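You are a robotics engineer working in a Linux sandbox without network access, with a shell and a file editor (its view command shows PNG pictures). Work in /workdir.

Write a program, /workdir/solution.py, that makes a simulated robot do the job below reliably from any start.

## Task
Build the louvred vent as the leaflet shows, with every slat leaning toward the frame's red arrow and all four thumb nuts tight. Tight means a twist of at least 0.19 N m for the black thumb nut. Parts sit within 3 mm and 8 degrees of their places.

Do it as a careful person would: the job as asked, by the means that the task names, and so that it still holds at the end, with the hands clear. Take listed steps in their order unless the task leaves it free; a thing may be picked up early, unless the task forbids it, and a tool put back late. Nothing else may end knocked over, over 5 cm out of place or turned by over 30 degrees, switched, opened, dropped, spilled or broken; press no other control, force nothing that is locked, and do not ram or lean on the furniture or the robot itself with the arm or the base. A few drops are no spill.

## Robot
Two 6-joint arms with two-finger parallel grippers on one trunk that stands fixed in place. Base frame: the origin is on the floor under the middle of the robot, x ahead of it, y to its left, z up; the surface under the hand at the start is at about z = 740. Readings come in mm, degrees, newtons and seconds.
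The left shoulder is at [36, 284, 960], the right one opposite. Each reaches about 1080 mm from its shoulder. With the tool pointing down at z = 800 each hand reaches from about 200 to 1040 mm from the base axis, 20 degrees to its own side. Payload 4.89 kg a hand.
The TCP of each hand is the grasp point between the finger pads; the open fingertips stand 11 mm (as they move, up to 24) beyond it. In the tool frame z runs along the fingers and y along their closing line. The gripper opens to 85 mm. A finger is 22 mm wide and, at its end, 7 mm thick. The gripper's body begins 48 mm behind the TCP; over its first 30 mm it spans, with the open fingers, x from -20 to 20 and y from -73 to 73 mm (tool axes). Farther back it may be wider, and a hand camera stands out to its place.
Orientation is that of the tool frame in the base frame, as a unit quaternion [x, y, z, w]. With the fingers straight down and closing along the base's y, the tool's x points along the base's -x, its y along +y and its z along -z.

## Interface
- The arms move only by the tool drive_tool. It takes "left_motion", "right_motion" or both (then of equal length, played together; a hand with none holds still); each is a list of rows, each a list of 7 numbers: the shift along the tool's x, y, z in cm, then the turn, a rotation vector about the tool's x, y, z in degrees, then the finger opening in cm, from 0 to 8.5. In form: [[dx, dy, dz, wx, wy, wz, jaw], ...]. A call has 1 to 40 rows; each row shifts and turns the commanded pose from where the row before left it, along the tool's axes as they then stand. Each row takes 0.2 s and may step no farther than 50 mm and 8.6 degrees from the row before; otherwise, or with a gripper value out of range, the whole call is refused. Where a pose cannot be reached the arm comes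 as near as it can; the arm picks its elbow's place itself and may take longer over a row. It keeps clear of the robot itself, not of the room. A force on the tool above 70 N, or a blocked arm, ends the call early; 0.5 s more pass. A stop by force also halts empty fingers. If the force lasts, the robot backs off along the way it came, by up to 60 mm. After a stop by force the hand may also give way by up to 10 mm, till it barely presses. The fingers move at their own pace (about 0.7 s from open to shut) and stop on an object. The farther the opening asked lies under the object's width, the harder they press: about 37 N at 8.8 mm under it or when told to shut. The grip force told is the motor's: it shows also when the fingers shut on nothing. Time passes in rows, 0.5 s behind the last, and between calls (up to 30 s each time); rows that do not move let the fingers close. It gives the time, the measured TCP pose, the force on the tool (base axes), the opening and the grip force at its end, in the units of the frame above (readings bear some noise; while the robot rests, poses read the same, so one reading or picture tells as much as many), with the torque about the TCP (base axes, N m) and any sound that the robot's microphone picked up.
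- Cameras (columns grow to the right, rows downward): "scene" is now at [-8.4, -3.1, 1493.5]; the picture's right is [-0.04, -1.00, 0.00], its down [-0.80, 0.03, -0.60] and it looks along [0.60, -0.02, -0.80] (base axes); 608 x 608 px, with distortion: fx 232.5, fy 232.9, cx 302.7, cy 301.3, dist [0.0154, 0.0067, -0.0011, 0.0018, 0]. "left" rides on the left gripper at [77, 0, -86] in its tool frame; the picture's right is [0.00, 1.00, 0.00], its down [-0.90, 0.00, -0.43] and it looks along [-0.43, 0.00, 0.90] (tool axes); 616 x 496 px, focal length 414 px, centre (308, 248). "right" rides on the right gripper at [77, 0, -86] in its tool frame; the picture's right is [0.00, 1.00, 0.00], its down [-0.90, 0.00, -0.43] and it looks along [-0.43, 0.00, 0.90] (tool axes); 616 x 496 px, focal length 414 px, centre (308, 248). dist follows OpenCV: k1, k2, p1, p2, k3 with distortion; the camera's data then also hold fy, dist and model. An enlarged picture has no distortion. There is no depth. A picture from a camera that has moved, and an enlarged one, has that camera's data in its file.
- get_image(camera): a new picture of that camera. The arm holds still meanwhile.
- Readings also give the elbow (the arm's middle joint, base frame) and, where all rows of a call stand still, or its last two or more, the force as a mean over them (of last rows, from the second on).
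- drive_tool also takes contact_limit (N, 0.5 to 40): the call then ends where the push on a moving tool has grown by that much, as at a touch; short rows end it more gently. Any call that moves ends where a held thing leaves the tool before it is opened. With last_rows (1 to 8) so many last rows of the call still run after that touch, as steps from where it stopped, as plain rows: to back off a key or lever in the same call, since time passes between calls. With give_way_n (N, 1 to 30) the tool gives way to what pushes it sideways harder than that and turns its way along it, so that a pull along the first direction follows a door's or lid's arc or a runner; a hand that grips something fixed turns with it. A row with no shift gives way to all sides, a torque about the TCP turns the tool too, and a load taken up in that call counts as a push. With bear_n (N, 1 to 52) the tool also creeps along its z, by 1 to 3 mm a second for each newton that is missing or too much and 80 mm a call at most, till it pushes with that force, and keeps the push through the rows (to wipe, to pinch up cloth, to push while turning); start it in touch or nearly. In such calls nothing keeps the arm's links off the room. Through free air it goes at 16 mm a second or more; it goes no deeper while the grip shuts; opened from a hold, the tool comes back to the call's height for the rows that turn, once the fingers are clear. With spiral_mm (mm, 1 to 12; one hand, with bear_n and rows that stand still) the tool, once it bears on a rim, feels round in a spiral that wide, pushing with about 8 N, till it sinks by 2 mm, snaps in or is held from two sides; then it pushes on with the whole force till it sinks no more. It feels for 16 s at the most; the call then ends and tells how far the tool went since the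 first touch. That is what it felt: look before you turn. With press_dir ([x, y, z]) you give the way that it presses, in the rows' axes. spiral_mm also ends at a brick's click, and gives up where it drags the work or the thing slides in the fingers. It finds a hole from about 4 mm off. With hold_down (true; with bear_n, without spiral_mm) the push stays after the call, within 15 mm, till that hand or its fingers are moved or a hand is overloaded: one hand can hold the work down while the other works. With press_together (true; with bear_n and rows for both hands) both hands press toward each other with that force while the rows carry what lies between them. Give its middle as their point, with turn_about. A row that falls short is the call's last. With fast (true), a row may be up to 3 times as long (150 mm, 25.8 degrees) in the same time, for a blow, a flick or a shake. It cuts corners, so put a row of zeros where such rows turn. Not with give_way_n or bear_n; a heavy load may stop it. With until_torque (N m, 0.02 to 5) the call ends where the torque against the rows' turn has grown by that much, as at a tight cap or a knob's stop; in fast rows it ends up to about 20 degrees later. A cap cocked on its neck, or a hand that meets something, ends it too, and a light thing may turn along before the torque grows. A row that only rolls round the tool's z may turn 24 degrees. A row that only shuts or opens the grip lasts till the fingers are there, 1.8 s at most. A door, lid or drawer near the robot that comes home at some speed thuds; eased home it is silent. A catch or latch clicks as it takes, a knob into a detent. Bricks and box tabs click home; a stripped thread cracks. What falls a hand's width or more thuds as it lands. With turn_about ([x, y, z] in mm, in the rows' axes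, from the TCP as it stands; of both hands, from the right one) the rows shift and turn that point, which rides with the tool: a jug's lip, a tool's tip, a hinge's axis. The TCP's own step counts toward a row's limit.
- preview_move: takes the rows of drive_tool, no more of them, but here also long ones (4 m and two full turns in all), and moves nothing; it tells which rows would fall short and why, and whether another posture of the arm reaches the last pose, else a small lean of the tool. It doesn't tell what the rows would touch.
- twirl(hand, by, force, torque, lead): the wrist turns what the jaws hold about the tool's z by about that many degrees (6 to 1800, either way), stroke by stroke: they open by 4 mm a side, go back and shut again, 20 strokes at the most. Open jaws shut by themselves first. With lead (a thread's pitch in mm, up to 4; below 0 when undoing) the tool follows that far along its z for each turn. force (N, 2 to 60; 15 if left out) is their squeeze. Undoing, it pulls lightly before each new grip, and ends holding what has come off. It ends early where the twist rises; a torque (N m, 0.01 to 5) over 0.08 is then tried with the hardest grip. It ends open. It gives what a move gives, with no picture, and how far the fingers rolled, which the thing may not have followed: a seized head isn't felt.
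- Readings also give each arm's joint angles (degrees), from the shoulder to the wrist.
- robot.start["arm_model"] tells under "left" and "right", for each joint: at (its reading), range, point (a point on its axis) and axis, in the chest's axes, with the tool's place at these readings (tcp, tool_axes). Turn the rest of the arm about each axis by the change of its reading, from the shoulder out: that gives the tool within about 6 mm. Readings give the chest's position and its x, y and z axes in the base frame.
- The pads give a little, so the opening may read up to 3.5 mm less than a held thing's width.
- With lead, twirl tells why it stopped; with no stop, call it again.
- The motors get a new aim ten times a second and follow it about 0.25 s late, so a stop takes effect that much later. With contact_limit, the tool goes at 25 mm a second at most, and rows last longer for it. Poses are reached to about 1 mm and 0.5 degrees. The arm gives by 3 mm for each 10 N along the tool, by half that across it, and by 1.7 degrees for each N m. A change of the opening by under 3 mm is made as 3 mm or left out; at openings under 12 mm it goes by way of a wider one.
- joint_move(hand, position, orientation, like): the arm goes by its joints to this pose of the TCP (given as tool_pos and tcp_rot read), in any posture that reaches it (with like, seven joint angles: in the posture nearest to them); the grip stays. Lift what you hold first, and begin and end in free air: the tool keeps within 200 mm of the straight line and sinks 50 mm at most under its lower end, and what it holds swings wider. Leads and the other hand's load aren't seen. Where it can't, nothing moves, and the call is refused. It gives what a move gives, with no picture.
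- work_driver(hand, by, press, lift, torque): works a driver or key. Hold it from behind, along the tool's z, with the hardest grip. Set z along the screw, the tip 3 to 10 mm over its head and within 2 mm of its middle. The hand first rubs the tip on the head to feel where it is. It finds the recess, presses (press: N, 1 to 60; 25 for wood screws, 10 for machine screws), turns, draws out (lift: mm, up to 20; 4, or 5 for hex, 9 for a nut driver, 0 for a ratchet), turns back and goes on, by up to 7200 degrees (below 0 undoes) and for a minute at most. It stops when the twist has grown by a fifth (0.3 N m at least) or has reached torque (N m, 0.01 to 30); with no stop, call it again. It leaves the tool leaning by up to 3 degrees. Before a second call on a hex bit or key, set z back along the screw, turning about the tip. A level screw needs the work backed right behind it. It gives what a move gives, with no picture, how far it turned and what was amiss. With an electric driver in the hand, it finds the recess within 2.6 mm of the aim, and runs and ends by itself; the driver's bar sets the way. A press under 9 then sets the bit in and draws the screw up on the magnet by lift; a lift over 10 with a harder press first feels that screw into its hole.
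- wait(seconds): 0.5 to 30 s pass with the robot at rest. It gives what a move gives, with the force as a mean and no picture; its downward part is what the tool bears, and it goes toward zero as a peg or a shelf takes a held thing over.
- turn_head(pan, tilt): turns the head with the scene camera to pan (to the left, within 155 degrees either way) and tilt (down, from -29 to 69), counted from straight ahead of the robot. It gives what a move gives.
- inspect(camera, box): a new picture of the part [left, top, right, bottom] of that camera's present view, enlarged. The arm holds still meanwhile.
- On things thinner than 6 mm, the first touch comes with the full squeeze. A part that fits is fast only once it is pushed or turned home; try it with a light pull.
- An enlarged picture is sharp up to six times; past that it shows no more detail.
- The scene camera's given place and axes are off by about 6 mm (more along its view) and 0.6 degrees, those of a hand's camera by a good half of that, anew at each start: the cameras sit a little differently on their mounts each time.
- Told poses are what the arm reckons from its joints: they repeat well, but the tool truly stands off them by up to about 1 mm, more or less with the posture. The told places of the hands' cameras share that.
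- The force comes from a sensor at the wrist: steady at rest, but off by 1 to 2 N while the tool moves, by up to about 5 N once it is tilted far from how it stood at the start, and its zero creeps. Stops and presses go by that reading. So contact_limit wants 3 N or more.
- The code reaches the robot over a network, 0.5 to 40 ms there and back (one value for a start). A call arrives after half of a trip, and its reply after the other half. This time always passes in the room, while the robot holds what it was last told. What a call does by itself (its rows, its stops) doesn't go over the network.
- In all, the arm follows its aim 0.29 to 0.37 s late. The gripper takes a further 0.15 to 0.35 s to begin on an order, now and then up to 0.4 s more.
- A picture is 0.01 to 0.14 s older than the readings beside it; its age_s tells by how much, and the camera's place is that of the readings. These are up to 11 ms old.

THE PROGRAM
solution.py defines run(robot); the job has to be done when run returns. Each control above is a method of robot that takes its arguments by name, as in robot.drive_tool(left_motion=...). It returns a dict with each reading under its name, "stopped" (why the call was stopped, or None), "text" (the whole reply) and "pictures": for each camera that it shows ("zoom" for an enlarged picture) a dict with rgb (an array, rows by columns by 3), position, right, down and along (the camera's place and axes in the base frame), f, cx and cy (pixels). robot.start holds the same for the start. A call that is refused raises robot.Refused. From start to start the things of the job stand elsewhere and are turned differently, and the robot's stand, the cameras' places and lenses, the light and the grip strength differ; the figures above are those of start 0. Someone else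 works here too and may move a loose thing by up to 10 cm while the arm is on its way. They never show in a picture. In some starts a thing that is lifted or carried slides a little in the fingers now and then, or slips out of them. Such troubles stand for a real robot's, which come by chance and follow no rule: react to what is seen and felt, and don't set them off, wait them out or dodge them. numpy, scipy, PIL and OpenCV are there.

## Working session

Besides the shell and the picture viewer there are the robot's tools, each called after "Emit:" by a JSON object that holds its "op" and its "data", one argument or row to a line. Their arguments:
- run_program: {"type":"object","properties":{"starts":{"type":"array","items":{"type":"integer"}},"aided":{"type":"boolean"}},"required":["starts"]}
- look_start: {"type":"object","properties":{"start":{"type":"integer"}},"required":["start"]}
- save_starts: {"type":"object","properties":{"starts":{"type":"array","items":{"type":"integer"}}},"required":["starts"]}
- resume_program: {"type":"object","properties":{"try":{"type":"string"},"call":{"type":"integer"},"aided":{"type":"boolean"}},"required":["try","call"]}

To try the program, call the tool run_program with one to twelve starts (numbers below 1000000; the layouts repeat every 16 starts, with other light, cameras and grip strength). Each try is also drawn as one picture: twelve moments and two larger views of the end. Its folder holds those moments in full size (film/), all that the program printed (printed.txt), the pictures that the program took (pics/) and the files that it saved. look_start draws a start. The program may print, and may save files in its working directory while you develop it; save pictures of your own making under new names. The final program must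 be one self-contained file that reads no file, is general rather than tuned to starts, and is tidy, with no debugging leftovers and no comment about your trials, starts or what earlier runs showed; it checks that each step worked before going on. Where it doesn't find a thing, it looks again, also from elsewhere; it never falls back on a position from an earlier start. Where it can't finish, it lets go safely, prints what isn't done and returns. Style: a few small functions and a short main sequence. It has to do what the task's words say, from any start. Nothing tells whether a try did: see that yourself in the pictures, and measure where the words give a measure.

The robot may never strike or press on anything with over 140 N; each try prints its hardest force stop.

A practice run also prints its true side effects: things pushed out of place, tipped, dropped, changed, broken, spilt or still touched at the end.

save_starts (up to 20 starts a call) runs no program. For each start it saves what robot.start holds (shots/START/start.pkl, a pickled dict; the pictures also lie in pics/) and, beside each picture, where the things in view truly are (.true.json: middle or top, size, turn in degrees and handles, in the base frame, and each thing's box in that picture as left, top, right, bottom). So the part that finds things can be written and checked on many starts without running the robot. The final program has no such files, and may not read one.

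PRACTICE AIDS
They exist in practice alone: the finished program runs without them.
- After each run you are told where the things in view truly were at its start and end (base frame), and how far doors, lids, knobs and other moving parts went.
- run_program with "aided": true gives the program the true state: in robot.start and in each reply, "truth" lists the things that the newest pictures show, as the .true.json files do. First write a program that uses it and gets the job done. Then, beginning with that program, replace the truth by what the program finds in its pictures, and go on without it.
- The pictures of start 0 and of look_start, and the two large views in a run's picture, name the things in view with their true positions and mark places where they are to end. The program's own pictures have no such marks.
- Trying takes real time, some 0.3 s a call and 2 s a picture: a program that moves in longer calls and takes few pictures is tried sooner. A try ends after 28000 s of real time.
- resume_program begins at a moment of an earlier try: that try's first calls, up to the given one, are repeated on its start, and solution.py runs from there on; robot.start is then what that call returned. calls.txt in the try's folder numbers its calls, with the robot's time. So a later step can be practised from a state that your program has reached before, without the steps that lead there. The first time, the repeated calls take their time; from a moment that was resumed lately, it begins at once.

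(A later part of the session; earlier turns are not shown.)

Emit:
{"op": "run_program", "data": {
  "starts": [300,301,307,400,401,404,500,501,503,505],
  "aided": true
}}

```text
start 300: the program ran to its end; ended at 23 s after 74 calls; force stops 0; side effects: none; picture: runs/023_start300/film.png
truly, at the start (base frame, mm): vent frame middle [672.0, -35.0, 771.0], turned -174.0 degrees; slotted comb middle [611.0, 348.0, 750.0], turned 80.0 degrees; slotted comb middle [674.0, 255.0, 750.0], turned -88.0 degrees; louvre slat middle [935.0, 447.0, 744.0], turned -10.0 degrees; louvre slat middle [825.0, 347.0, 769.0], turned 90.0 degrees; louvre slat middle [740.0, 463.0, 744.0], turned 124.0 degrees; louvre slat middle [825.0, 273.0, 769.0], turned -90.0 degrees; louvre slat middle [825.0, 243.0, 769.0], turned -90.0 degrees; louvre slat middle [710.0, 288.0, 744.0], turned -178.0 degrees; louvre slat middle [825.0, 183.0, 769.0], turned -90.0 degrees; louvre slat middle [801.0, 122.0, 747.0], turned 119.0 degrees; spacer sleeve middle [637.0, -316.0, 769.0], turned -42.0 degrees; spacer sleeve middle [843.0, -31.0, 763.0], turned 161.0 degrees; spacer sleeve middle [577.0, -363.0, 763.0], turned -48.0 degrees; spacer sleeve middle [677.0, -259.0, 769.0], turned 64.0 degrees; finger guard middle [899.0, -384.0, 751.0], turned -164.0 degrees
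truly, at the end (base frame, mm): vent frame middle [672.0, -35.0, 771.0], turned -174.0 degrees; slotted comb middle [611.0, 348.0, 750.0], turned 80.0 degrees; slotted comb middle [674.0, 255.0, 750.0], turned -88.0 degrees; louvre slat middle [935.0, 447.0, 744.0], turned -10.0 degrees; louvre slat middle [825.0, 347.0, 769.0], turned 90.0 degrees; louvre slat middle [740.0, 463.0, 744.0], turned 124.0 degrees; louvre slat middle [825.0, 273.0, 769.0], turned -90.0 degrees; louvre slat middle [825.0, 243.0, 769.0], turned -90.0 degrees; louvre slat middle [710.0, 288.0, 744.0], turned -178.0 degrees; louvre slat middle [825.0, 183.0, 769.0], turned -90.0 degrees; louvre slat middle [801.0, 122.0, 747.0], turned 119.0 degrees; spacer sleeve middle [637.0, -316.0, 769.0], turned -42.0 degrees; spacer sleeve middle [843.0, -31.0, 763.0], turned 161.0 degrees; spacer sleeve middle [577.0, -363.0, 763.0], turned -48.0 degrees; spacer sleeve middle [677.0, -259.0, 769.0], turned 64.0 degrees; finger guard middle [899.0, -384.0, 751.0], turned -164.0 degrees
#11 Looking again: the frame is not in sight
#20 Looking again: the frame is not in sight
#29 Looking again: the frame is not in sight
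#38 Looking again: the frame is not in sight
#47 Looking again: the frame is not in sight
#56 Looking again: the frame is not in sight
#65 Looking again: the frame is not in sight
#74 Looking again: the frame is not in sight
#74 Not done: 2 x comb.

start 301: the program ran to its end; ended at 746 s after 287 calls; force stops 0; side effects: none; picture: runs/023_start301/film.png
truly, at the start (base frame, mm): vent frame middle [712.0, 15.0, 771.0], turned -95.0 degrees; slotted comb middle [505.0, 316.0, 750.0], turned -77.0 degrees; slotted comb middle [575.0, 305.0, 750.0], turned -89.0 degrees; louvre slat middle [710.0, 545.0, 744.0], turned 53.0 degrees; louvre slat middle [725.0, 397.0, 769.0], turned 90.0 degrees; louvre slat middle [654.0, 462.0, 744.0], turned -83.0 degrees; louvre slat middle [725.0, 323.0, 769.0], turned -90.0 degrees; louvre slat middle [613.0, 312.0, 744.0], turned -178.0 degrees; louvre slat middle [479.0, 52.0, 744.0], turned -167.0 degrees; louvre slat middle [725.0, 233.0, 769.0], turned -90.0 degrees; louvre slat middle [725.0, 203.0, 769.0], turned -90.0 degrees; spacer sleeve middle [546.0, -97.0, 763.0], turned 56.0 degrees; spacer sleeve middle [502.0, -139.0, 763.0], turned 140.0 degrees; spacer sleeve middle [461.0, -138.0, 763.0], turned 56.0 degrees; spacer sleeve middle [488.0, -79.0, 763.0], turned 23.0 degrees; finger guard middle [721.0, -261.0, 751.0], turned -91.0 degrees
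truly, at the end (base frame, mm): vent frame middle [712.0, 15.0, 771.0], turned -94.0 degrees; slotted comb middle [770.0, 11.0, 752.0], turned 86.0 degrees; slotted comb middle [640.0, 206.0, 755.0], turned -93.0 degrees; louvre slat middle [710.0, 545.0, 744.0], turned 53.0 degrees; louvre slat middle [725.0, 397.0, 769.0], turned 90.0 degrees; louvre slat middle [654.0, 462.0, 744.0], turned -83.0 degrees; louvre slat middle [725.0, 323.0, 769.0], turned -90.0 degrees; louvre slat middle [611.0, 312.0, 744.0], turned -179.0 degrees; louvre slat middle [479.0, 52.0, 744.0], turned -167.0 degrees; louvre slat middle [732.0, 233.0, 769.0], turned -90.0 degrees; louvre slat middle [725.0, 203.0, 769.0], turned -90.0 degrees; spacer sleeve middle [546.0, -97.0, 763.0], turned 56.0 degrees; spacer sleeve middle [502.0, -139.0, 763.0], turned 140.0 degrees; spacer sleeve middle [461.0, -138.0, 763.0], turned 56.0 degrees; spacer sleeve middle [488.0, -79.0, 763.0], turned 23.0 degrees; finger guard middle [721.0, -261.0, 751.0], turned -91.0 degrees
#55 Looking again: the comb has slipped out
#88 Looking again: the comb has slipped out
#107 Looking again: the comb is not where it was
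#217 Looking again: the comb has slipped out
#246 Looking again: the comb has slipped out
#287 The vent is built and its nuts are tight.

start 307: the program ran to its end; ended at 780 s after 315 calls; force stops 0; side effects: none; picture: runs/023_start307/film.png
truly, at the start (base frame, mm): vent frame middle [631.0, -165.0, 771.0], turned 12.0 degrees; slotted comb middle [449.0, 202.0, 750.0], turned 83.0 degrees; slotted comb middle [520.0, 121.0, 750.0], turned -87.0 degrees; louvre slat middle [812.0, 315.0, 744.0], turned 54.0 degrees; louvre slat middle [628.0, 365.0, 744.0], turned -85.0 degrees; louvre slat middle [675.0, 217.0, 769.0], turned 90.0 degrees; louvre slat middle [675.0, 173.0, 769.0], turned -90.0 degrees; louvre slat middle [675.0, 143.0, 769.0], turned -90.0 degrees; louvre slat middle [675.0, 113.0, 769.0], turned -90.0 degrees; louvre slat middle [555.0, 163.0, 744.0], turned -179.0 degrees; louvre slat middle [675.0, 53.0, 769.0], turned -90.0 degrees; spacer sleeve middle [610.0, -568.0, 763.0], turned 17.0 degrees; spacer sleeve middle [414.0, -438.0, 763.0], turned 163.0 degrees; spacer sleeve middle [733.0, -330.0, 763.0], turned 49.0 degrees; spacer sleeve middle [693.0, -349.0, 763.0], turned -112.0 degrees; finger guard middle [754.0, -504.0, 751.0], turned -94.0 degrees
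truly, at the end (base frame, mm): vent frame middle [631.0, -165.0, 771.0], turned 12.0 degrees; slotted comb middle [644.0, -222.0, 752.0], turned 12.0 degrees; slotted comb middle [626.0, -111.0, 783.0], turned -165.0 degrees; louvre slat middle [812.0, 315.0, 744.0], turned 54.0 degrees; louvre slat middle [628.0, 365.0, 744.0], turned -85.0 degrees; louvre slat middle [675.0, 217.0, 769.0], turned 90.0 degrees; louvre slat middle [675.0, 173.0, 769.0], turned -90.0 degrees; louvre slat middle [675.0, 143.0, 769.0], turned -90.0 degrees; louvre slat middle [675.0, 113.0, 769.0], turned -90.0 degrees; louvre slat middle [555.0, 163.0, 744.0], turned -179.0 degrees; louvre slat middle [675.0, 53.0, 769.0], turned -90.0 degrees; spacer sleeve middle [610.0, -568.0, 763.0], turned 17.0 degrees; spacer sleeve middle [414.0, -438.0, 763.0], turned 163.0 degrees; spacer sleeve middle [733.0, -330.0, 763.0], turned 49.0 degrees; spacer sleeve middle [693.0, -349.0, 763.0], turned -112.0 degrees; finger guard middle [754.0, -504.0, 751.0], turned -94.0 degrees
#55 Looking again: the comb has slipped out
#86 Looking again: the comb has slipped out
#115 Looking again: the comb has slipped out
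#168 Looking again: the comb has slipped out
#195 Looking again: the fingers have no hold of the comb
#218 Looking again: the comb has slipped out
#238 Looking again: no hand can get at a comb
#251 Looking again: the comb is not where it was
#272 Looking again: no hand can get at a comb
#293 Looking again: no hand can get at a comb
#314 Looking again: no hand can get at a comb
#315 Not done: 1 x comb.

start 400: the program ran to its end; ended at 740 s after 425 calls; force stops 0; side effects: none; picture: runs/023_start400/film.png
truly, at the start (base frame, mm): vent frame middle [744.0, -106.0, 771.0], turned -93.0 degrees; slotted comb middle [536.0, 230.0, 750.0], turned -95.0 degrees; slotted comb middle [601.0, 220.0, 750.0], turned -92.0 degrees; louvre slat middle [621.0, 430.0, 744.0], turned 157.0 degrees; louvre slat middle [913.0, 299.0, 744.0], turned 3.0 degrees; louvre slat middle [775.0, 267.0, 769.0], turned 90.0 degrees; louvre slat middle [775.0, 223.0, 769.0], turned -90.0 degrees; louvre slat middle [775.0, 193.0, 769.0], turned -90.0 degrees; louvre slat middle [887.0, 60.0, 744.0], turned -12.0 degrees; louvre slat middle [542.0, -24.0, 744.0], turned -157.0 degrees; louvre slat middle [732.0, 73.0, 752.0], turned 102.0 degrees; spacer sleeve middle [555.0, -148.0, 763.0], turned -162.0 degrees; spacer sleeve middle [600.0, -148.0, 763.0], turned 129.0 degrees; spacer sleeve middle [521.0, -174.0, 763.0], turned 72.0 degrees; spacer sleeve middle [802.0, -346.0, 763.0], turned 9.0 degrees; finger guard middle [799.0, -493.0, 751.0], turned -26.0 degrees
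truly, at the end (base frame, mm): vent frame middle [744.0, -106.0, 771.0], turned -93.0 degrees; slotted comb middle [801.0, -108.0, 752.0], turned -93.0 degrees; slotted comb middle [686.0, -104.0, 752.0], turned 87.0 degrees; louvre slat middle [747.0, 16.0, 747.0], turned -89.0 degrees; louvre slat middle [746.0, -60.0, 768.0], turned -92.0 degrees; louvre slat middle [775.0, 267.0, 769.0], turned 90.0 degrees; louvre slat middle [775.0, 223.0, 769.0], turned -90.0 degrees; louvre slat middle [775.0, 193.0, 769.0], turned -90.0 degrees; louvre slat middle [569.0, 1.0, 744.0], turned -1.0 degrees; louvre slat middle [746.0, -39.0, 768.0], turned -92.0 degrees; louvre slat middle [735.0, 64.0, 744.0], turned 95.0 degrees; spacer sleeve middle [555.0, -148.0, 763.0], turned -162.0 degrees; spacer sleeve middle [600.0, -148.0, 763.0], turned 129.0 degrees; spacer sleeve middle [521.0, -174.0, 763.0], turned 72.0 degrees; spacer sleeve middle [802.0, -346.0, 763.0], turned 9.0 degrees; finger guard middle [799.0, -493.0, 751.0], turned -26.0 degrees
#102 Looking again: the slat is not where it was
#123 Looking again: the slat is not where it was
#144 Looking again: the slat is not where it was
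#176 Looking again: the slat has slipped out
#218 Looking again: the slat has slipped out
#270 Looking again: the slat has slipped out
#297 Looking again: the fingers have no hold of the slat
#318 Looking again: the fingers have no hold of the slat
#337 Looking again: the fingers met something on their way down
#356 Looking again: the fingers met something on their way down
#375 Looking again: the fingers met something on their way down
#405 Looking again: a slat had to be set down on its way
#424 Looking again: the fingers met something on their way down
#425 Not done: 6 x slat.

start 401: the program ran to its end; ended at 4595 s after 1407 calls; force stops 0; side effects: none; picture: runs/023_start401/film.png
truly, at the start (base frame, mm): vent frame middle [725.0, -80.0, 771.0], turned -90.0 degrees; slotted comb middle [582.0, 168.0, 750.0], turned -89.0 degrees; slotted comb middle [640.0, 257.0, 750.0], turned -92.0 degrees; louvre slat middle [730.0, 431.0, 744.0], turned 23.0 degrees; louvre slat middle [775.0, 297.0, 769.0], turned 90.0 degrees; louvre slat middle [909.0, 334.0, 744.0], turned 165.0 degrees; louvre slat middle [775.0, 223.0, 769.0], turned -90.0 degrees; louvre slat middle [775.0, 193.0, 769.0], turned -90.0 degrees; louvre slat middle [544.0, -9.0, 744.0], turned -109.0 degrees; louvre slat middle [775.0, 133.0, 769.0], turned -90.0 degrees; louvre slat middle [775.0, 103.0, 769.0], turned -90.0 degrees; spacer sleeve middle [901.0, -124.0, 763.0], turned -18.0 degrees; spacer sleeve middle [845.0, -73.0, 763.0], turned 29.0 degrees; spacer sleeve middle [558.0, -556.0, 763.0], turned 111.0 degrees; spacer sleeve middle [595.0, -63.0, 763.0], turned -132.0 degrees; finger guard middle [880.0, -445.0, 751.0], turned 161.0 degrees
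truly, at the end (base frame, mm): vent frame middle [725.0, -80.0, 771.0], turned -90.0 degrees; slotted comb middle [783.0, -80.0, 752.0], turned -90.0 degrees; slotted comb middle [667.0, -80.0, 752.0], turned 90.0 degrees; louvre slat middle [725.0, -34.0, 768.0], turned -90.0 degrees; louvre slat middle [775.0, 297.0, 769.0], turned 90.0 degrees; louvre slat middle [725.0, -76.0, 768.0], turned -90.0 degrees; louvre slat middle [775.0, 223.0, 769.0], turned -90.0 degrees; louvre slat middle [775.0, 193.0, 769.0], turned -90.0 degrees; louvre slat middle [725.0, -13.0, 768.0], turned -90.0 degrees; louvre slat middle [775.0, 133.0, 769.0], turned -90.0 degrees; louvre slat middle [775.0, 103.0, 769.0], turned -90.0 degrees; spacer sleeve middle [901.0, -124.0, 763.0], turned -18.0 degrees; spacer sleeve middle [845.0, -73.0, 763.0], turned 29.0 degrees; spacer sleeve middle [558.0, -556.0, 763.0], turned 111.0 degrees; spacer sleeve middle [595.0, -63.0, 763.0], turned -132.0 degrees; finger guard middle [880.0, -445.0, 751.0], turned 161.0 degrees
#103 Looking again: the slat is not where it was
#124 Looking again: the slat is not where it was
#145 Looking again: the slat is not where it was
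#166 Looking again: the slat is not where it was
#187 Looking again: the slat is not where it was
#218 Looking again: the slat has slipped out
#260 Looking again: the slat has slipped out
#288 Looking again: the slat sits awry in the fingers
#351 Looking again: the slat has slipped out
#505 Looking again: no loose slat is in sight
#518 Looking again: the slat is not where it was
#531 Looking again: the slat is not where it was
#544 Looking again: the slat is not where it was
#557 Looking again: the slat is not where it was
#570 Looking again: the slat is not where it was
#727 Looking again: the fingers have no hold of the slat
#912 Looking again: the fingers have no hold of the slat
#1061 Looking again: the slat is not where it was
#1205 Looking again: no loose slat is in sight
#1218 Looking again: the slat is not where it was
#1231 Looking again: the slat is not where it was
#1244 Looking again: the slat is not where it was
#1257 Looking again: the slat is not where it was
#1406 Looking again: the slat is not where it was
#1407 Not done: 4 x slat.

start 404: the program ran to its end; ended at 902 s after 527 calls; force stops 0; side effects: none; picture: runs/023_start404/film.png
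truly, at the start (base frame, mm): vent frame middle [601.0, -26.0, 771.0], turned 81.0 degrees; slotted comb middle [541.0, 250.0, 750.0], turned 95.0 degrees; slotted comb middle [622.0, 249.0, 750.0], turned -90.0 degrees; louvre slat middle [775.0, 377.0, 769.0], turned 90.0 degrees; louvre slat middle [788.0, 466.0, 744.0], turned -148.0 degrees; louvre slat middle [678.0, 343.0, 744.0], turned 7.0 degrees; louvre slat middle [775.0, 273.0, 769.0], turned -90.0 degrees; louvre slat middle [775.0, 243.0, 769.0], turned -90.0 degrees; louvre slat middle [775.0, 213.0, 769.0], turned -90.0 degrees; louvre slat middle [793.0, 67.0, 744.0], turned 135.0 degrees; louvre slat middle [775.0, 153.0, 769.0], turned -90.0 degrees; spacer sleeve middle [525.0, -216.0, 763.0], turned 16.0 degrees; spacer sleeve middle [516.0, -308.0, 763.0], turned 22.0 degrees; spacer sleeve middle [681.0, -342.0, 763.0], turned 71.0 degrees; spacer sleeve middle [826.0, -102.0, 763.0], turned 15.0 degrees; finger guard middle [787.0, -325.0, 751.0], turned -92.0 degrees
truly, at the end (base frame, mm): vent frame middle [601.0, -26.0, 771.0], turned 81.0 degrees; slotted comb middle [544.0, -17.0, 752.0], turned -99.0 degrees; slotted comb middle [658.0, -35.0, 752.0], turned 81.0 degrees; louvre slat middle [775.0, 377.0, 769.0], turned 90.0 degrees; louvre slat middle [591.0, -92.0, 768.0], turned 81.0 degrees; louvre slat middle [808.0, 2.0, 744.0], turned -46.0 degrees; louvre slat middle [775.0, 273.0, 769.0], turned -90.0 degrees; louvre slat middle [775.0, 243.0, 769.0], turned -90.0 degrees; louvre slat middle [775.0, 213.0, 769.0], turned -90.0 degrees; louvre slat middle [593.0, -71.0, 768.0], turned 81.0 degrees; louvre slat middle [774.0, 153.0, 769.0], turned -90.0 degrees;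 spacer sleeve middle [525.0, -216.0, 763.0], turned 16.0 degrees; spacer sleeve middle [516.0, -308.0, 763.0], turned 22.0 degrees; spacer sleeve middle [681.0, -342.0, 763.0], turned 71.0 degrees; spacer sleeve middle [826.0, -102.0, 763.0], turned 15.0 degrees; finger guard middle [787.0, -325.0, 751.0], turned -92.0 degrees
#76 Looking again: the fingers met something on their way down
#123 Looking again: the slat is not where it was
#144 Looking again: the slat is not where it was
#165 Looking again: the slat is not where it was
#186 Looking again: the slat is not where it was
#207 Looking again: the slat is not where it was
#238 Looking again: the slat has slipped out
#296 Looking again: the fingers have no hold of the slat
#319 Looking again: the slat has slipped out
#371 Looking again: the slat has slipped out
#395 Looking again: the fingers met something on their way down
#413 Looking again: the fingers met something on their way down
#434 Looking again: the fingers have no hold of the slat
#455 Looking again: the fingers have no hold of the slat
#476 Looking again: the fingers have no hold of the slat
#489 Looking again: the slat is not where it was
#526 Looking again: a slat had to be set down on its way
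#527 Not done: 6 x slat.

start 500: the program ran to its end; ended at 4626 s after 1268 calls; force stops 0; side effects: none; picture: runs/023_start500/film.png
truly, at the start (base frame, mm): vent frame middle [601.0, -26.0, 771.0], turned 81.0 degrees; slotted comb middle [541.0, 250.0, 750.0], turned 95.0 degrees; slotted comb middle [622.0, 249.0, 750.0], turned -90.0 degrees; louvre slat middle [775.0, 377.0, 769.0], turned 90.0 degrees; louvre slat middle [788.0, 466.0, 744.0], turned -148.0 degrees; louvre slat middle [678.0, 343.0, 744.0], turned 7.0 degrees; louvre slat middle [775.0, 273.0, 769.0], turned -90.0 degrees; louvre slat middle [775.0, 243.0, 769.0], turned -90.0 degrees; louvre slat middle [775.0, 213.0, 769.0], turned -90.0 degrees; louvre slat middle [793.0, 67.0, 744.0], turned 135.0 degrees; louvre slat middle [775.0, 153.0, 769.0], turned -90.0 degrees; spacer sleeve middle [525.0, -216.0, 763.0], turned 16.0 degrees; spacer sleeve middle [516.0, -308.0, 763.0], turned 22.0 degrees; spacer sleeve middle [681.0, -342.0, 763.0], turned 71.0 degrees; spacer sleeve middle [826.0, -102.0, 763.0], turned 15.0 degrees; finger guard middle [787.0, -325.0, 751.0], turned -92.0 degrees
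truly, at the end (base frame, mm): vent frame middle [601.0, -26.0, 771.0], turned 81.0 degrees; slotted comb middle [543.0, -17.0, 752.0], turned -99.0 degrees; slotted comb middle [658.0, -35.0, 752.0], turned 81.0 degrees; louvre slat middle [775.0, 377.0, 769.0], turned 90.0 degrees; louvre slat middle [595.0, -71.0, 768.0], turned 81.0 degrees; louvre slat middle [592.0, -92.0, 768.0], turned 81.0 degrees; louvre slat middle [775.0, 273.0, 769.0], turned -90.0 degrees; louvre slat middle [775.0, 243.0, 769.0], turned -90.0 degrees; louvre slat middle [775.0, 213.0, 769.0], turned -90.0 degrees; louvre slat middle [597.0, -51.0, 768.0], turned 81.0 degrees; louvre slat middle [775.0, 153.0, 769.0], turned -90.0 degrees; spacer sleeve middle [525.0, -216.0, 763.0], turned 16.0 degrees; spacer sleeve middle [516.0, -308.0, 763.0], turned 22.0 degrees; spacer sleeve middle [681.0, -342.0, 763.0], turned 71.0 degrees; spacer sleeve middle [826.0, -102.0, 763.0], turned 15.0 degrees; finger guard middle [787.0, -325.0, 751.0], turned -92.0 degrees
#102 Looking again: the slat is not where it was
#123 Looking again: the slat is not where it was
#144 Looking again: the slat is not where it was
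#165 Looking again: the slat is not where it was
#186 Looking again: the slat is not where it was
#413 Looking again: the slat is not where it was
#523 Looking again: the slat is not where it was
#599 Looking again: the slat is not where it was
#747 Looking again: the slat is not where it was
#895 Looking again: the slat is not where it was
#1043 Looking again: the slat is not where it was
#1119 Looking again: the slat is not where it was
#1267 Looking again: the slat is not where it was
#1268 Not done: 5 x slat.
#1268 Not done: 4 x sleeve.
#1268 Not done: 1 x guard.
#1268 Not done: 4 x nut.

start 501: the program ran to its end; ended at 6282 s after 1748 calls; force stops 0; side effects: none; picture: runs/023_start501/film.png
truly, at the start (base frame, mm): vent frame middle [725.0, -26.0, 771.0], turned -89.0 degrees; slotted comb middle [563.0, 231.0, 750.0], turned 92.0 degrees; slotted comb middle [625.0, 243.0, 750.0], turned -86.0 degrees; louvre slat middle [775.0, 377.0, 769.0], turned 90.0 degrees; louvre slat middle [775.0, 347.0, 769.0], turned 90.0 degrees; louvre slat middle [862.0, 303.0, 767.0], turned -92.0 degrees; louvre slat middle [775.0, 273.0, 769.0], turned -90.0 degrees; louvre slat middle [717.0, 482.0, 744.0], turned 49.0 degrees; louvre slat middle [503.0, 199.0, 744.0], turned -174.0 degrees; louvre slat middle [896.0, -51.0, 744.0], turned 24.0 degrees; louvre slat middle [775.0, 153.0, 769.0], turned -90.0 degrees; spacer sleeve middle [637.0, -449.0, 746.0], turned 1.0 degrees; spacer sleeve middle [614.0, -23.0, 763.0], turned 22.0 degrees; spacer sleeve middle [859.0, -161.0, 763.0], turned 151.0 degrees; spacer sleeve middle [681.0, -323.0, 763.0], turned -159.0 degrees; finger guard middle [824.0, -312.0, 751.0], turned -95.0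 degrees
truly, at the end (base frame, mm): vent frame middle [725.0, -26.0, 771.0], turned -89.0 degrees; slotted comb middle [783.0, -24.0, 752.0], turned 92.0 degrees; slotted comb middle [668.0, -28.0, 752.0], turned -89.0 degrees; louvre slat middle [775.0, 377.0, 769.0], turned 90.0 degrees; louvre slat middle [775.0, 347.0, 769.0], turned 90.0 degrees; louvre slat middle [862.0, 303.0, 767.0], turned -92.0 degrees; louvre slat middle [775.0, 273.0, 769.0], turned -90.0 degrees; louvre slat middle [724.0, 41.0, 768.0], turned -88.0 degrees; louvre slat middle [725.0, 20.0, 768.0], turned -88.0 degrees; louvre slat middle [726.0, -22.0, 768.0], turned -88.0 degrees; louvre slat middle [775.0, 153.0, 769.0], turned -90.0 degrees; spacer sleeve middle [637.0, -449.0, 746.0], turned 1.0 degrees; spacer sleeve middle [614.0, -23.0, 763.0], turned 22.0 degrees; spacer sleeve middle [859.0, -161.0, 763.0], turned 151.0 degrees; spacer sleeve middle [681.0, -323.0, 763.0], turned -159.0 degrees; finger guard middle [824.0, -312.0, 751.0], turned -95.0 degrees
#102 Looking again: the slat is not where it was
#123 Looking again: the slat is not where it was
#144 Looking again: the slat is not where it was
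#165 Looking again: the slat is not where it was
#186 Looking again: the slat is not where it was
#207 Looking again: the slat is not where it was
#439 Looking again: the slat is not where it was
#588 Looking again: the slat is not where it was
#777 Looking again: the slat does not go in
#814 Looking again: the fingers have no hold of the slat
#884 Looking again: the slat is not where it was
#1033 Looking again: the slat is not where it was
#1182 Looking again: the slat is not where it was
#1331 Looking again: the slat is not where it was
#1353 Looking again: the slat is not where it was
#1503 Looking again: the slat is not where it was
#1602 Looking again: the slat is not where it was
#1747 Looking again: no loose slat is in sight
#1748 Not done: 4 x slat.
#1748 Not done: 4 x sleeve.
#1748 Not done: 1 x guard.
#1748 Not done: 4 x nut.

start 503: the program ran to its end; ended at 5470 s after 1467 calls; force stops 0; side effects: none; picture: runs/023_start503/film.png
truly, at the start (base frame, mm): vent frame middle [637.0, -129.0, 771.0], turned -88.0 degrees; slotted comb middle [485.0, 153.0, 750.0], turned -108.0 degrees; slotted comb middle [561.0, 195.0, 750.0], turned -92.0 degrees; louvre slat middle [659.0, 383.0, 744.0], turned 70.0 degrees; louvre slat middle [733.0, 83.0, 769.0], turned -90.0 degrees; louvre slat middle [675.0, 217.0, 769.0], turned 90.0 degrees; louvre slat middle [675.0, 173.0, 769.0], turned -90.0 degrees; louvre slat middle [675.0, 143.0, 769.0], turned -90.0 degrees; louvre slat middle [747.0, -140.0, 744.0], turned -175.0 degrees; louvre slat middle [455.0, -84.0, 744.0], turned -14.0 degrees; louvre slat middle [675.0, 53.0, 769.0], turned -90.0 degrees; spacer sleeve middle [487.0, -219.0, 763.0], turned 66.0 degrees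; spacer sleeve middle [521.0, -115.0, 763.0], turned 63.0 degrees; spacer sleeve middle [424.0, -325.0, 763.0], turned 86.0 degrees; spacer sleeve middle [510.0, -76.0, 763.0], turned -137.0 degrees; finger guard middle [747.0, -534.0, 751.0], turned -14.0 degrees
truly, at the end (base frame, mm): vent frame middle [637.0, -129.0, 771.0], turned -88.0 degrees; slotted comb middle [695.0, -126.0, 752.0], turned 92.0 degrees; slotted comb middle [578.0, -130.0, 752.0], turned 92.0 degrees; louvre slat middle [635.0, -82.0, 768.0], turned -88.0 degrees; louvre slat middle [733.0, 83.0, 769.0], turned -90.0 degrees; louvre slat middle [675.0, 217.0, 769.0], turned 90.0 degrees; louvre slat middle [675.0, 173.0, 769.0], turned -90.0 degrees; louvre slat middle [675.0, 143.0, 769.0], turned -90.0 degrees; louvre slat middle [635.0, -61.0, 768.0], turned -88.0 degrees; louvre slat middle [637.0, -103.0, 768.0], turned -88.0 degrees; louvre slat middle [675.0, 53.0, 769.0], turned -90.0 degrees; spacer sleeve middle [487.0, -219.0, 763.0], turned 66.0 degrees; spacer sleeve middle [521.0, -115.0, 763.0], turned 63.0 degrees; spacer sleeve middle [424.0, -325.0, 763.0], turned 86.0 degrees; spacer sleeve middle [510.0, -76.0, 763.0], turned -137.0 degrees; finger guard middle [747.0, -534.0, 751.0], turned -14.0 degrees
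#126 Looking again: the slat is not where it was
#139 Looking again: the slat is not where it was
#152 Looking again: the slat is not where it was
#165 Looking again: the slat is not where it was
#178 Looking again: the slat is not where it was
#198 Looking again: the slat has slipped out
#407 Looking again: the fingers have no hold of the slat
#556 Looking again: the slat is not where it was
#712 Looking again: the fingers have no hold of the slat
#869 Looking again: the fingers have no hold of the slat
#1017 Looking again: the slat is not where it was
#1173 Looking again: the fingers have no hold of the slat
#1322 Looking again: the slat is not where it was
#1466 Looking again: no loose slat is in sight
#1467 Not done: 5 x slat.
#1467 Not done: 4 x sleeve.
#1467 Not done: 1 x guard.
#1467 Not done: 4 x nut.

start 505: the program ran to its end; ended at 1867 s after 638 calls; force stops 0; side effects: none; picture: runs/023_start505/film.png
truly, at the start (base frame, mm): vent frame middle [665.0, -132.0, 771.0], turned -91.0 degrees; slotted comb middle [503.0, 102.0, 750.0], turned -85.0 degrees; slotted comb middle [569.0, 173.0, 750.0], turned -87.0 degrees; louvre slat middle [725.0, 277.0, 769.0], turned 90.0 degrees; louvre slat middle [725.0, 247.0, 769.0], turned 90.0 degrees; louvre slat middle [833.0, -182.0, 744.0], turned -5.0 degrees; louvre slat middle [725.0, 173.0, 769.0], turned -90.0 degrees; louvre slat middle [689.0, 349.0, 744.0], turned 77.0 degrees; louvre slat middle [725.0, 113.0, 769.0], turned -90.0 degrees; louvre slat middle [725.0, 83.0, 769.0], turned -90.0 degrees; louvre slat middle [725.0, 53.0, 769.0], turned -90.0 degrees; spacer sleeve middle [547.0, -379.0, 769.0], turned 57.0 degrees; spacer sleeve middle [540.0, -270.0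, 763.0], turned 4.0 degrees; spacer sleeve middle [525.0, -106.0, 763.0], turned -149.0 degrees; spacer sleeve middle [646.0, -301.0, 763.0], turned -76.0 degrees; finger guard middle [824.0, -464.0, 751.0], turned -180.0 degrees
truly, at the end (base frame, mm): vent frame middle [665.0, -133.0, 771.0], turned -91.0 degrees; slotted comb middle [723.0, -134.0, 752.0], turned -91.0 degrees; slotted comb middle [607.0, -132.0, 752.0], turned -91.0 degrees; louvre slat middle [725.0, 277.0, 769.0], turned 90.0 degrees; louvre slat middle [725.0, 247.0, 769.0], turned 90.0 degrees; louvre slat middle [667.0, -87.0, 768.0], turned -91.0 degrees; louvre slat middle [725.0, 173.0, 769.0], turned -90.0 degrees; louvre slat middle [667.0, -66.0, 768.0], turned -91.0 degrees; louvre slat middle [725.0, 113.0, 769.0], turned -90.0 degrees; louvre slat middle [725.0, 83.0, 769.0], turned -90.0 degrees; louvre slat middle [725.0, 53.0, 769.0], turned -90.0 degrees; spacer sleeve middle [547.0, -379.0, 769.0], turned 57.0 degrees; spacer sleeve middle [540.0, -270.0, 763.0], turned 4.0 degrees; spacer sleeve middle [525.0, -106.0, 763.0], turned -149.0 degrees; spacer sleeve middle [646.0, -301.0, 763.0], turned -76.0 degrees; finger guard middle [824.0, -464.0, 751.0], turned -180.0 degrees
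#104 Looking again: the slat is not where it was
#125 Looking again: the slat is not where it was
#146 Looking again: the slat is not where it was
#167 Looking again: the slat is not where it was
#188 Looking again: the slat is not where it was
#209 Looking again: the slat is not where it was
#415 Looking again: the slat is not where it was
#559 Looking again: no loose slat is in sight
#572 Looking again: the slat is not where it was
#585 Looking again: the slat is not where it was
#598 Looking again: the slat is not where it was
#611 Looking again: the slat is not where it was
#624 Looking again: the slat is not where it was
#637 Looking again: the slat is not where it was
#638 Not done: 6 x slat.
#638 Not done: 4 x sleeve.
#638 Not done: 1 x guard.
#638 Not done: 4 x nut.
```

```bash
cd /workdir && ls && wc -l src/*.py && cat src/25_survey.py
```

```text
build.sh
data
dev
mont.py
pics
runs
shots
solution.py
src
start0
tmp
  125 src/00_geometry.py
  128 src/10_shapes.py
  169 src/20_vision.py
  201 src/25_survey.py
  123 src/30_arm.py
  255 src/40_bench.py
  162 src/50_plan.py
  372 src/60_skills.py
 1535 total


# ---------------------------------------------------------------- finding things on the table

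WOOD = np.float32([190, 165, 125])


def balanced(rgb):
    """The picture with exposure and colour cast set so that the table has its usual colour."""
    red, green, blue = np.moveaxis(rgb[::4, ::4].astype('f4'), 2, 0)
    wood = (red > 1.2 * blue) & (green > 1.12 * blue) & (red > 70)
    return rgb * (WOOD / np.median(rgb[::4, ::4][wood], 0) if wood.mean() > .05 else 1)


def camera_pose(picture):
    pose = shift(*picture['position'])
    axes = np.transpose([picture['right'], picture['down'], picture['along']])
    pose[:3, :3] = Rotation.from_matrix(axes).as_matrix()
    return pose


def view_of(picture, camera, blockers=()):
    return View(balanced(picture['rgb']), camera, picture['f'], (picture['cx'] - .5, picture['cy'] - .5), blockers)


def top_view(views):
    """Views from one place joined into one that looks straight down, a millimetre to the pixel."""
    eye = views[0].camera[:3, 3]
    camera, focal = shift(*eye) @ turn(x=180) @ turn(z=90), eye[2] - TABLE
    centre, size = (720 - eye[1], 1200 - eye[0]), (1560, 900)
    total, weight = 0, 1e-20
    for view in views:
        warp = lens(focal, *centre) @ (inv(camera) @ view.camera)[:3, :3] @ inv(lens(view.focal, *view.centre))
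        blend = np.outer(*map(np.hanning, view.rgb.shape[:2])) ** 2
        for shape, pose in view.blockers:
            blend *= ~cover(view, shape.solids, pose)
        tile = cv2.warpPerspective(np.dstack([view.rgb * blend[..., None], blend]).astype('f4'), warp, size)
        total, weight = total + tile[..., :3], weight + tile[..., 3:]
    return View(total / weight, camera, focal, centre, views[0].blockers)


def lens(focal, cx, cy):
    return np.array([[focal, 0, cx], [0, focal, cy], [0, 0, 1]])


class Thing:
    """Something on the table. A part that is built in has a seat: its pose on the frame."""

    def __init__(self, shape, pose, inspected=False):
        self.shape, self.pose, self.inspected = shape, pose, inspected
        self.seat, self.tight = None, False

    def __getitem__(self, index):
        return (self.shape, self.pose)[index]


def colour_masks(view):
    """The pixels of each colour within the table's edges."""
    red, green, blue = np.moveaxis(cv2.GaussianBlur(view.rgb, (0, 0), 1), 2, 0)
    brown, teal, dark = (blue < .76 * red - 3) & (green > .6 * red), green + blue > 2.3 * red + 25, green < 105
    plain = ~teal & ~brown & (red > 0)
    lit = cv2.erode(np.uint8(brown & (red > 140)), np.ones((5, 5)))
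    border = max(cv2.findContours(lit, cv2.RETR_EXTERNAL, cv2.CHAIN_APPROX_SIMPLE)[0], key=cv2.contourArea)
    table = cv2.fillConvexPoly(np.zeros_like(lit), cv2.convexHull(border), 1) > 0
    _, labels, boxes, _ = cv2.connectedComponentsWithStats(np.uint8(dark))
    masks = {'brown': brown, 'teal': teal, 'red': red > green + 70, 'silver': plain & ~dark, 'dark': plain & dark,
             'white': plain & (blue > 165), 'grey': plain & (85 < green) & (green < 190) & (blue > .87 * red),
             'speck': (boxes[:, 2:4].max(1) < 10)[labels]}
    return {colour: mask & table for colour, mask in masks.items()}


def guesses(view, shape, rests, ray, margin, within):
    """For each way that a shape may lie, and either way round, its likeliest pose near a line of sight."""
    for rest in rests:
        x, y, _ = ray[0] + (ray[1] - ray[0]) * (rest[2, 3] - ray[0][2]) / (ray[1] - ray[0])[2]
        span = shape.period if abs(rest[2, 2]) > .9999 else 360
        yaws = np.linspace(0, span, max(1, round(span * min(shape.radius, 150) / 380)), endpoint=False)
        scored = slide(view, shape, [shift(x, y) @ turn(z=yaw) @ rest for yaw in yaws], margin, within)
        winner = best(scored)
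        yield winner
        if span == 360:
            yield best([entry for entry in scored if entry[1][:3, 1] @ winner[:3, 1] < 0])


def likeliest(views, shape, fits, others):
    """Of several fits, the one that explains most of the edges in the views; earlier ones are favoured."""
    scored = []
    for rank, (pose, match) in enumerate(fits):
        seen, whole = (sum(len(points) for view in views for _, points, _ in outline(view, shape, pose, hiding))
                       for hiding in (others, ()))
        match *= min(1, 2.5 * seen / (whole + 1))
        scored.append(((match - .3) * seen ** .7 * .97 ** min(rank, 4), (pose, match)))
    return best(scored)


def identify(view, shape, blob, others):
    """The pose at which a shape explains a patch of the view from above, and its match."""
    spots = np.argwhere(blob)[:, ::-1]
    ray = view.camera[:3, 3], view.point(spots[norm(spots - spots.mean(0), axis=1).argmin()], TABLE)
    spread = {SLAT: (9, 9, .3, 1, 10, 9), FRAME: (30, 30, 9, .6, .6, 9)}.get(shape, (30, 30, .1, .05, .05, 9))
    reaches = (24, 12, 6, 3, 2)[0 if shape.radius > 130 else 2:]
    return likeliest([view], shape, [fit([view], shape, guess, spread, others, reaches=reaches) for guess in guesses(
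        view, shape, shape.rests, ray, shape.radius + 5, None if shape is FRAME else grown(blob, 8))], others)


def locate(views, shape, ray, margin, others, known=()):
    """How a part lies near a line of sight, from close views, and its match.

    Odd ways to lie are tried only if the usual ones don't explain the views well.
    """
    def fits(rests, spread, known=()):
        starts = [*known, *(guess for view, within in clues for guess in guesses(view, shape, rests, ray, margin, within))]
        found = [fit(views, shape, start, spread, others, reaches=(12, 6, 3, 2)) for start in starts]
        return [(pose, match * possible(shape, pose, others)) for pose, match in found]

    clues = [(views[0], None)] if known else novelties(views[0], shape, others)
    usual = (5, 5, 4, 3, 10, 5) if shape is SLAT else (5, 5, 4, 1, 1, 5)
    pose, match = likeliest(views, shape, fits(shape.rests, usual, known), others)
    if match < .62:
        odd = [(pose, match - .1) for pose, match in fits(shape.odd_rests, (8, 8, 10, 12, 12, 8))]
        pose, match = likeliest(views, shape, [(pose, match), *odd], others)
    return pose, match


def possible(shape, pose, others):
    """Whether a pose is neither inside the table or another thing nor that of a known part of the same shape."""
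    return shape.bottom(pose) > TABLE - 3 and not any(
        norm((place - pose)[:3, 3]) < 8 * (kind is shape)
        or gap(kind.solids, apply(inv(place) @ pose, shape.points[::5])) < -3 for kind, place in others)


def novelties(view, shape, others):
    """Pictures and masks in which to look for a new part: edges off the known outlines, and its unexplained colour."""
    borders = sum(cv2.morphologyEx(silhouette(view, kind.solids, pose), cv2.MORPH_GRADIENT, np.ones((7, 7)))
                  for kind, pose in others)
    colour = {kind: colour for kind, colour, *_ in SIGNS}[shape]
    patches = unexplained(view, colour_masks(view), colour, [*others, *view.blockers])
    painted = np.multiply.outer(100 * cv2.medianBlur(np.uint8(patches), 7), TINTS[shape.layers[0][0]])
    return [(view, np.uint8(borders == 0)), (View(painted, view.camera, view.focal, view.centre), None)]


def grown(mask, margin):
    return cv2.dilate(np.uint8(mask), np.ones((2 * margin + 1,) * 2))


def cover(view, solids, pose):
    return grown(silhouette(view, solids, pose), 4) > 0


def unexplained(view, masks, colour, things):
    """The pixels of a colour that the known things don't account for."""
    free = masks[colour].copy()
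    for kind, pose in things:
        free &= ~cover(view, kind.holes + kind.pins * (colour != 'speck'), pose) | masks['teal']
        if kind not in BACKDROPS.get(colour, ()):
            free &= ~cover(view, kind.solids, pose)
    return free


def largest_patch(mask):
    _, labels = cv2.connectedComponents(grown(mask, 2))
    return mask & (labels == np.bincount(labels[mask], minlength=1).argmax())


COUNTS = {LEAFLET: 1, FRAME: 1, GUARD: 1, PLATE: 1, RACK: 1, COMB: 2, SLAT: 8, NUT: 4, SLEEVE: 4}
# What gives a shape away: a colour, the least patch of that (mm2) and the least match of the outline there.
SIGNS = [(LEAFLET, 'white', 30000, .4), (FRAME, 'red', 150, .5), (GUARD, 'grey', 8000, .5), (PLATE, 'white', 8000, .5),
         (RACK, 'white', 2500, .45), (COMB, 'dark', 2200, .45), (SLAT, 'teal', 250, .35), (NUT, 'dark', 250, .45),
         (SLEEVE, 'speck', 15, .58), (SLEEVE, 'silver', 120, .55)]
# The things against which a colour stands out.
BACKDROPS = {'dark': (FRAME, PLATE, GUARD, RACK), 'teal': (FRAME, PLATE, GUARD, RACK, COMB), 'silver': (SLAT,),
             'speck': set(COUNTS) - {LEAFLET}}


def candidates(view, shape, free, patch, least, others):
    """The matches and poses at which a shape explains patches of a mask."""
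    while (blob := largest_patch(free)).sum() >= patch:
        pose, match = identify(view, shape, blob, others)
        explained = cover(view, shape.solids, pose) & free
        if DEBUG: print('   ', shape.name, blob.sum(), pose[:3, 3], round(match, 2), explained.sum())  # dev
        if match > least and explained.sum() >= patch:
            yield match, pose
            blob = explained
        free = free & ~blob


def search(view, things, shapes=COUNTS):
    """Adds to the things those that the view shows besides them, the clearest first."""
    masks = colour_masks(view)
    for shape, colour, patch, least in SIGNS:
        count = COUNTS[shape] - sum(thing.shape is shape for thing in things)
        if count <= 0 or shape not in shapes:
            continue
        free = unexplained(view, masks, colour, things)
        for match, pose in sorted(candidates(view, shape, free, patch, least, things), key=first, reverse=True):
            own = cover(view, shape.solids, pose) & free
            if count and own.sum() >= patch:
                things.append(Thing(shape, pose))
                things[-1].match = match  # dev
                count, free = count - 1, free & ~own
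DEBUG = False  # dev
```

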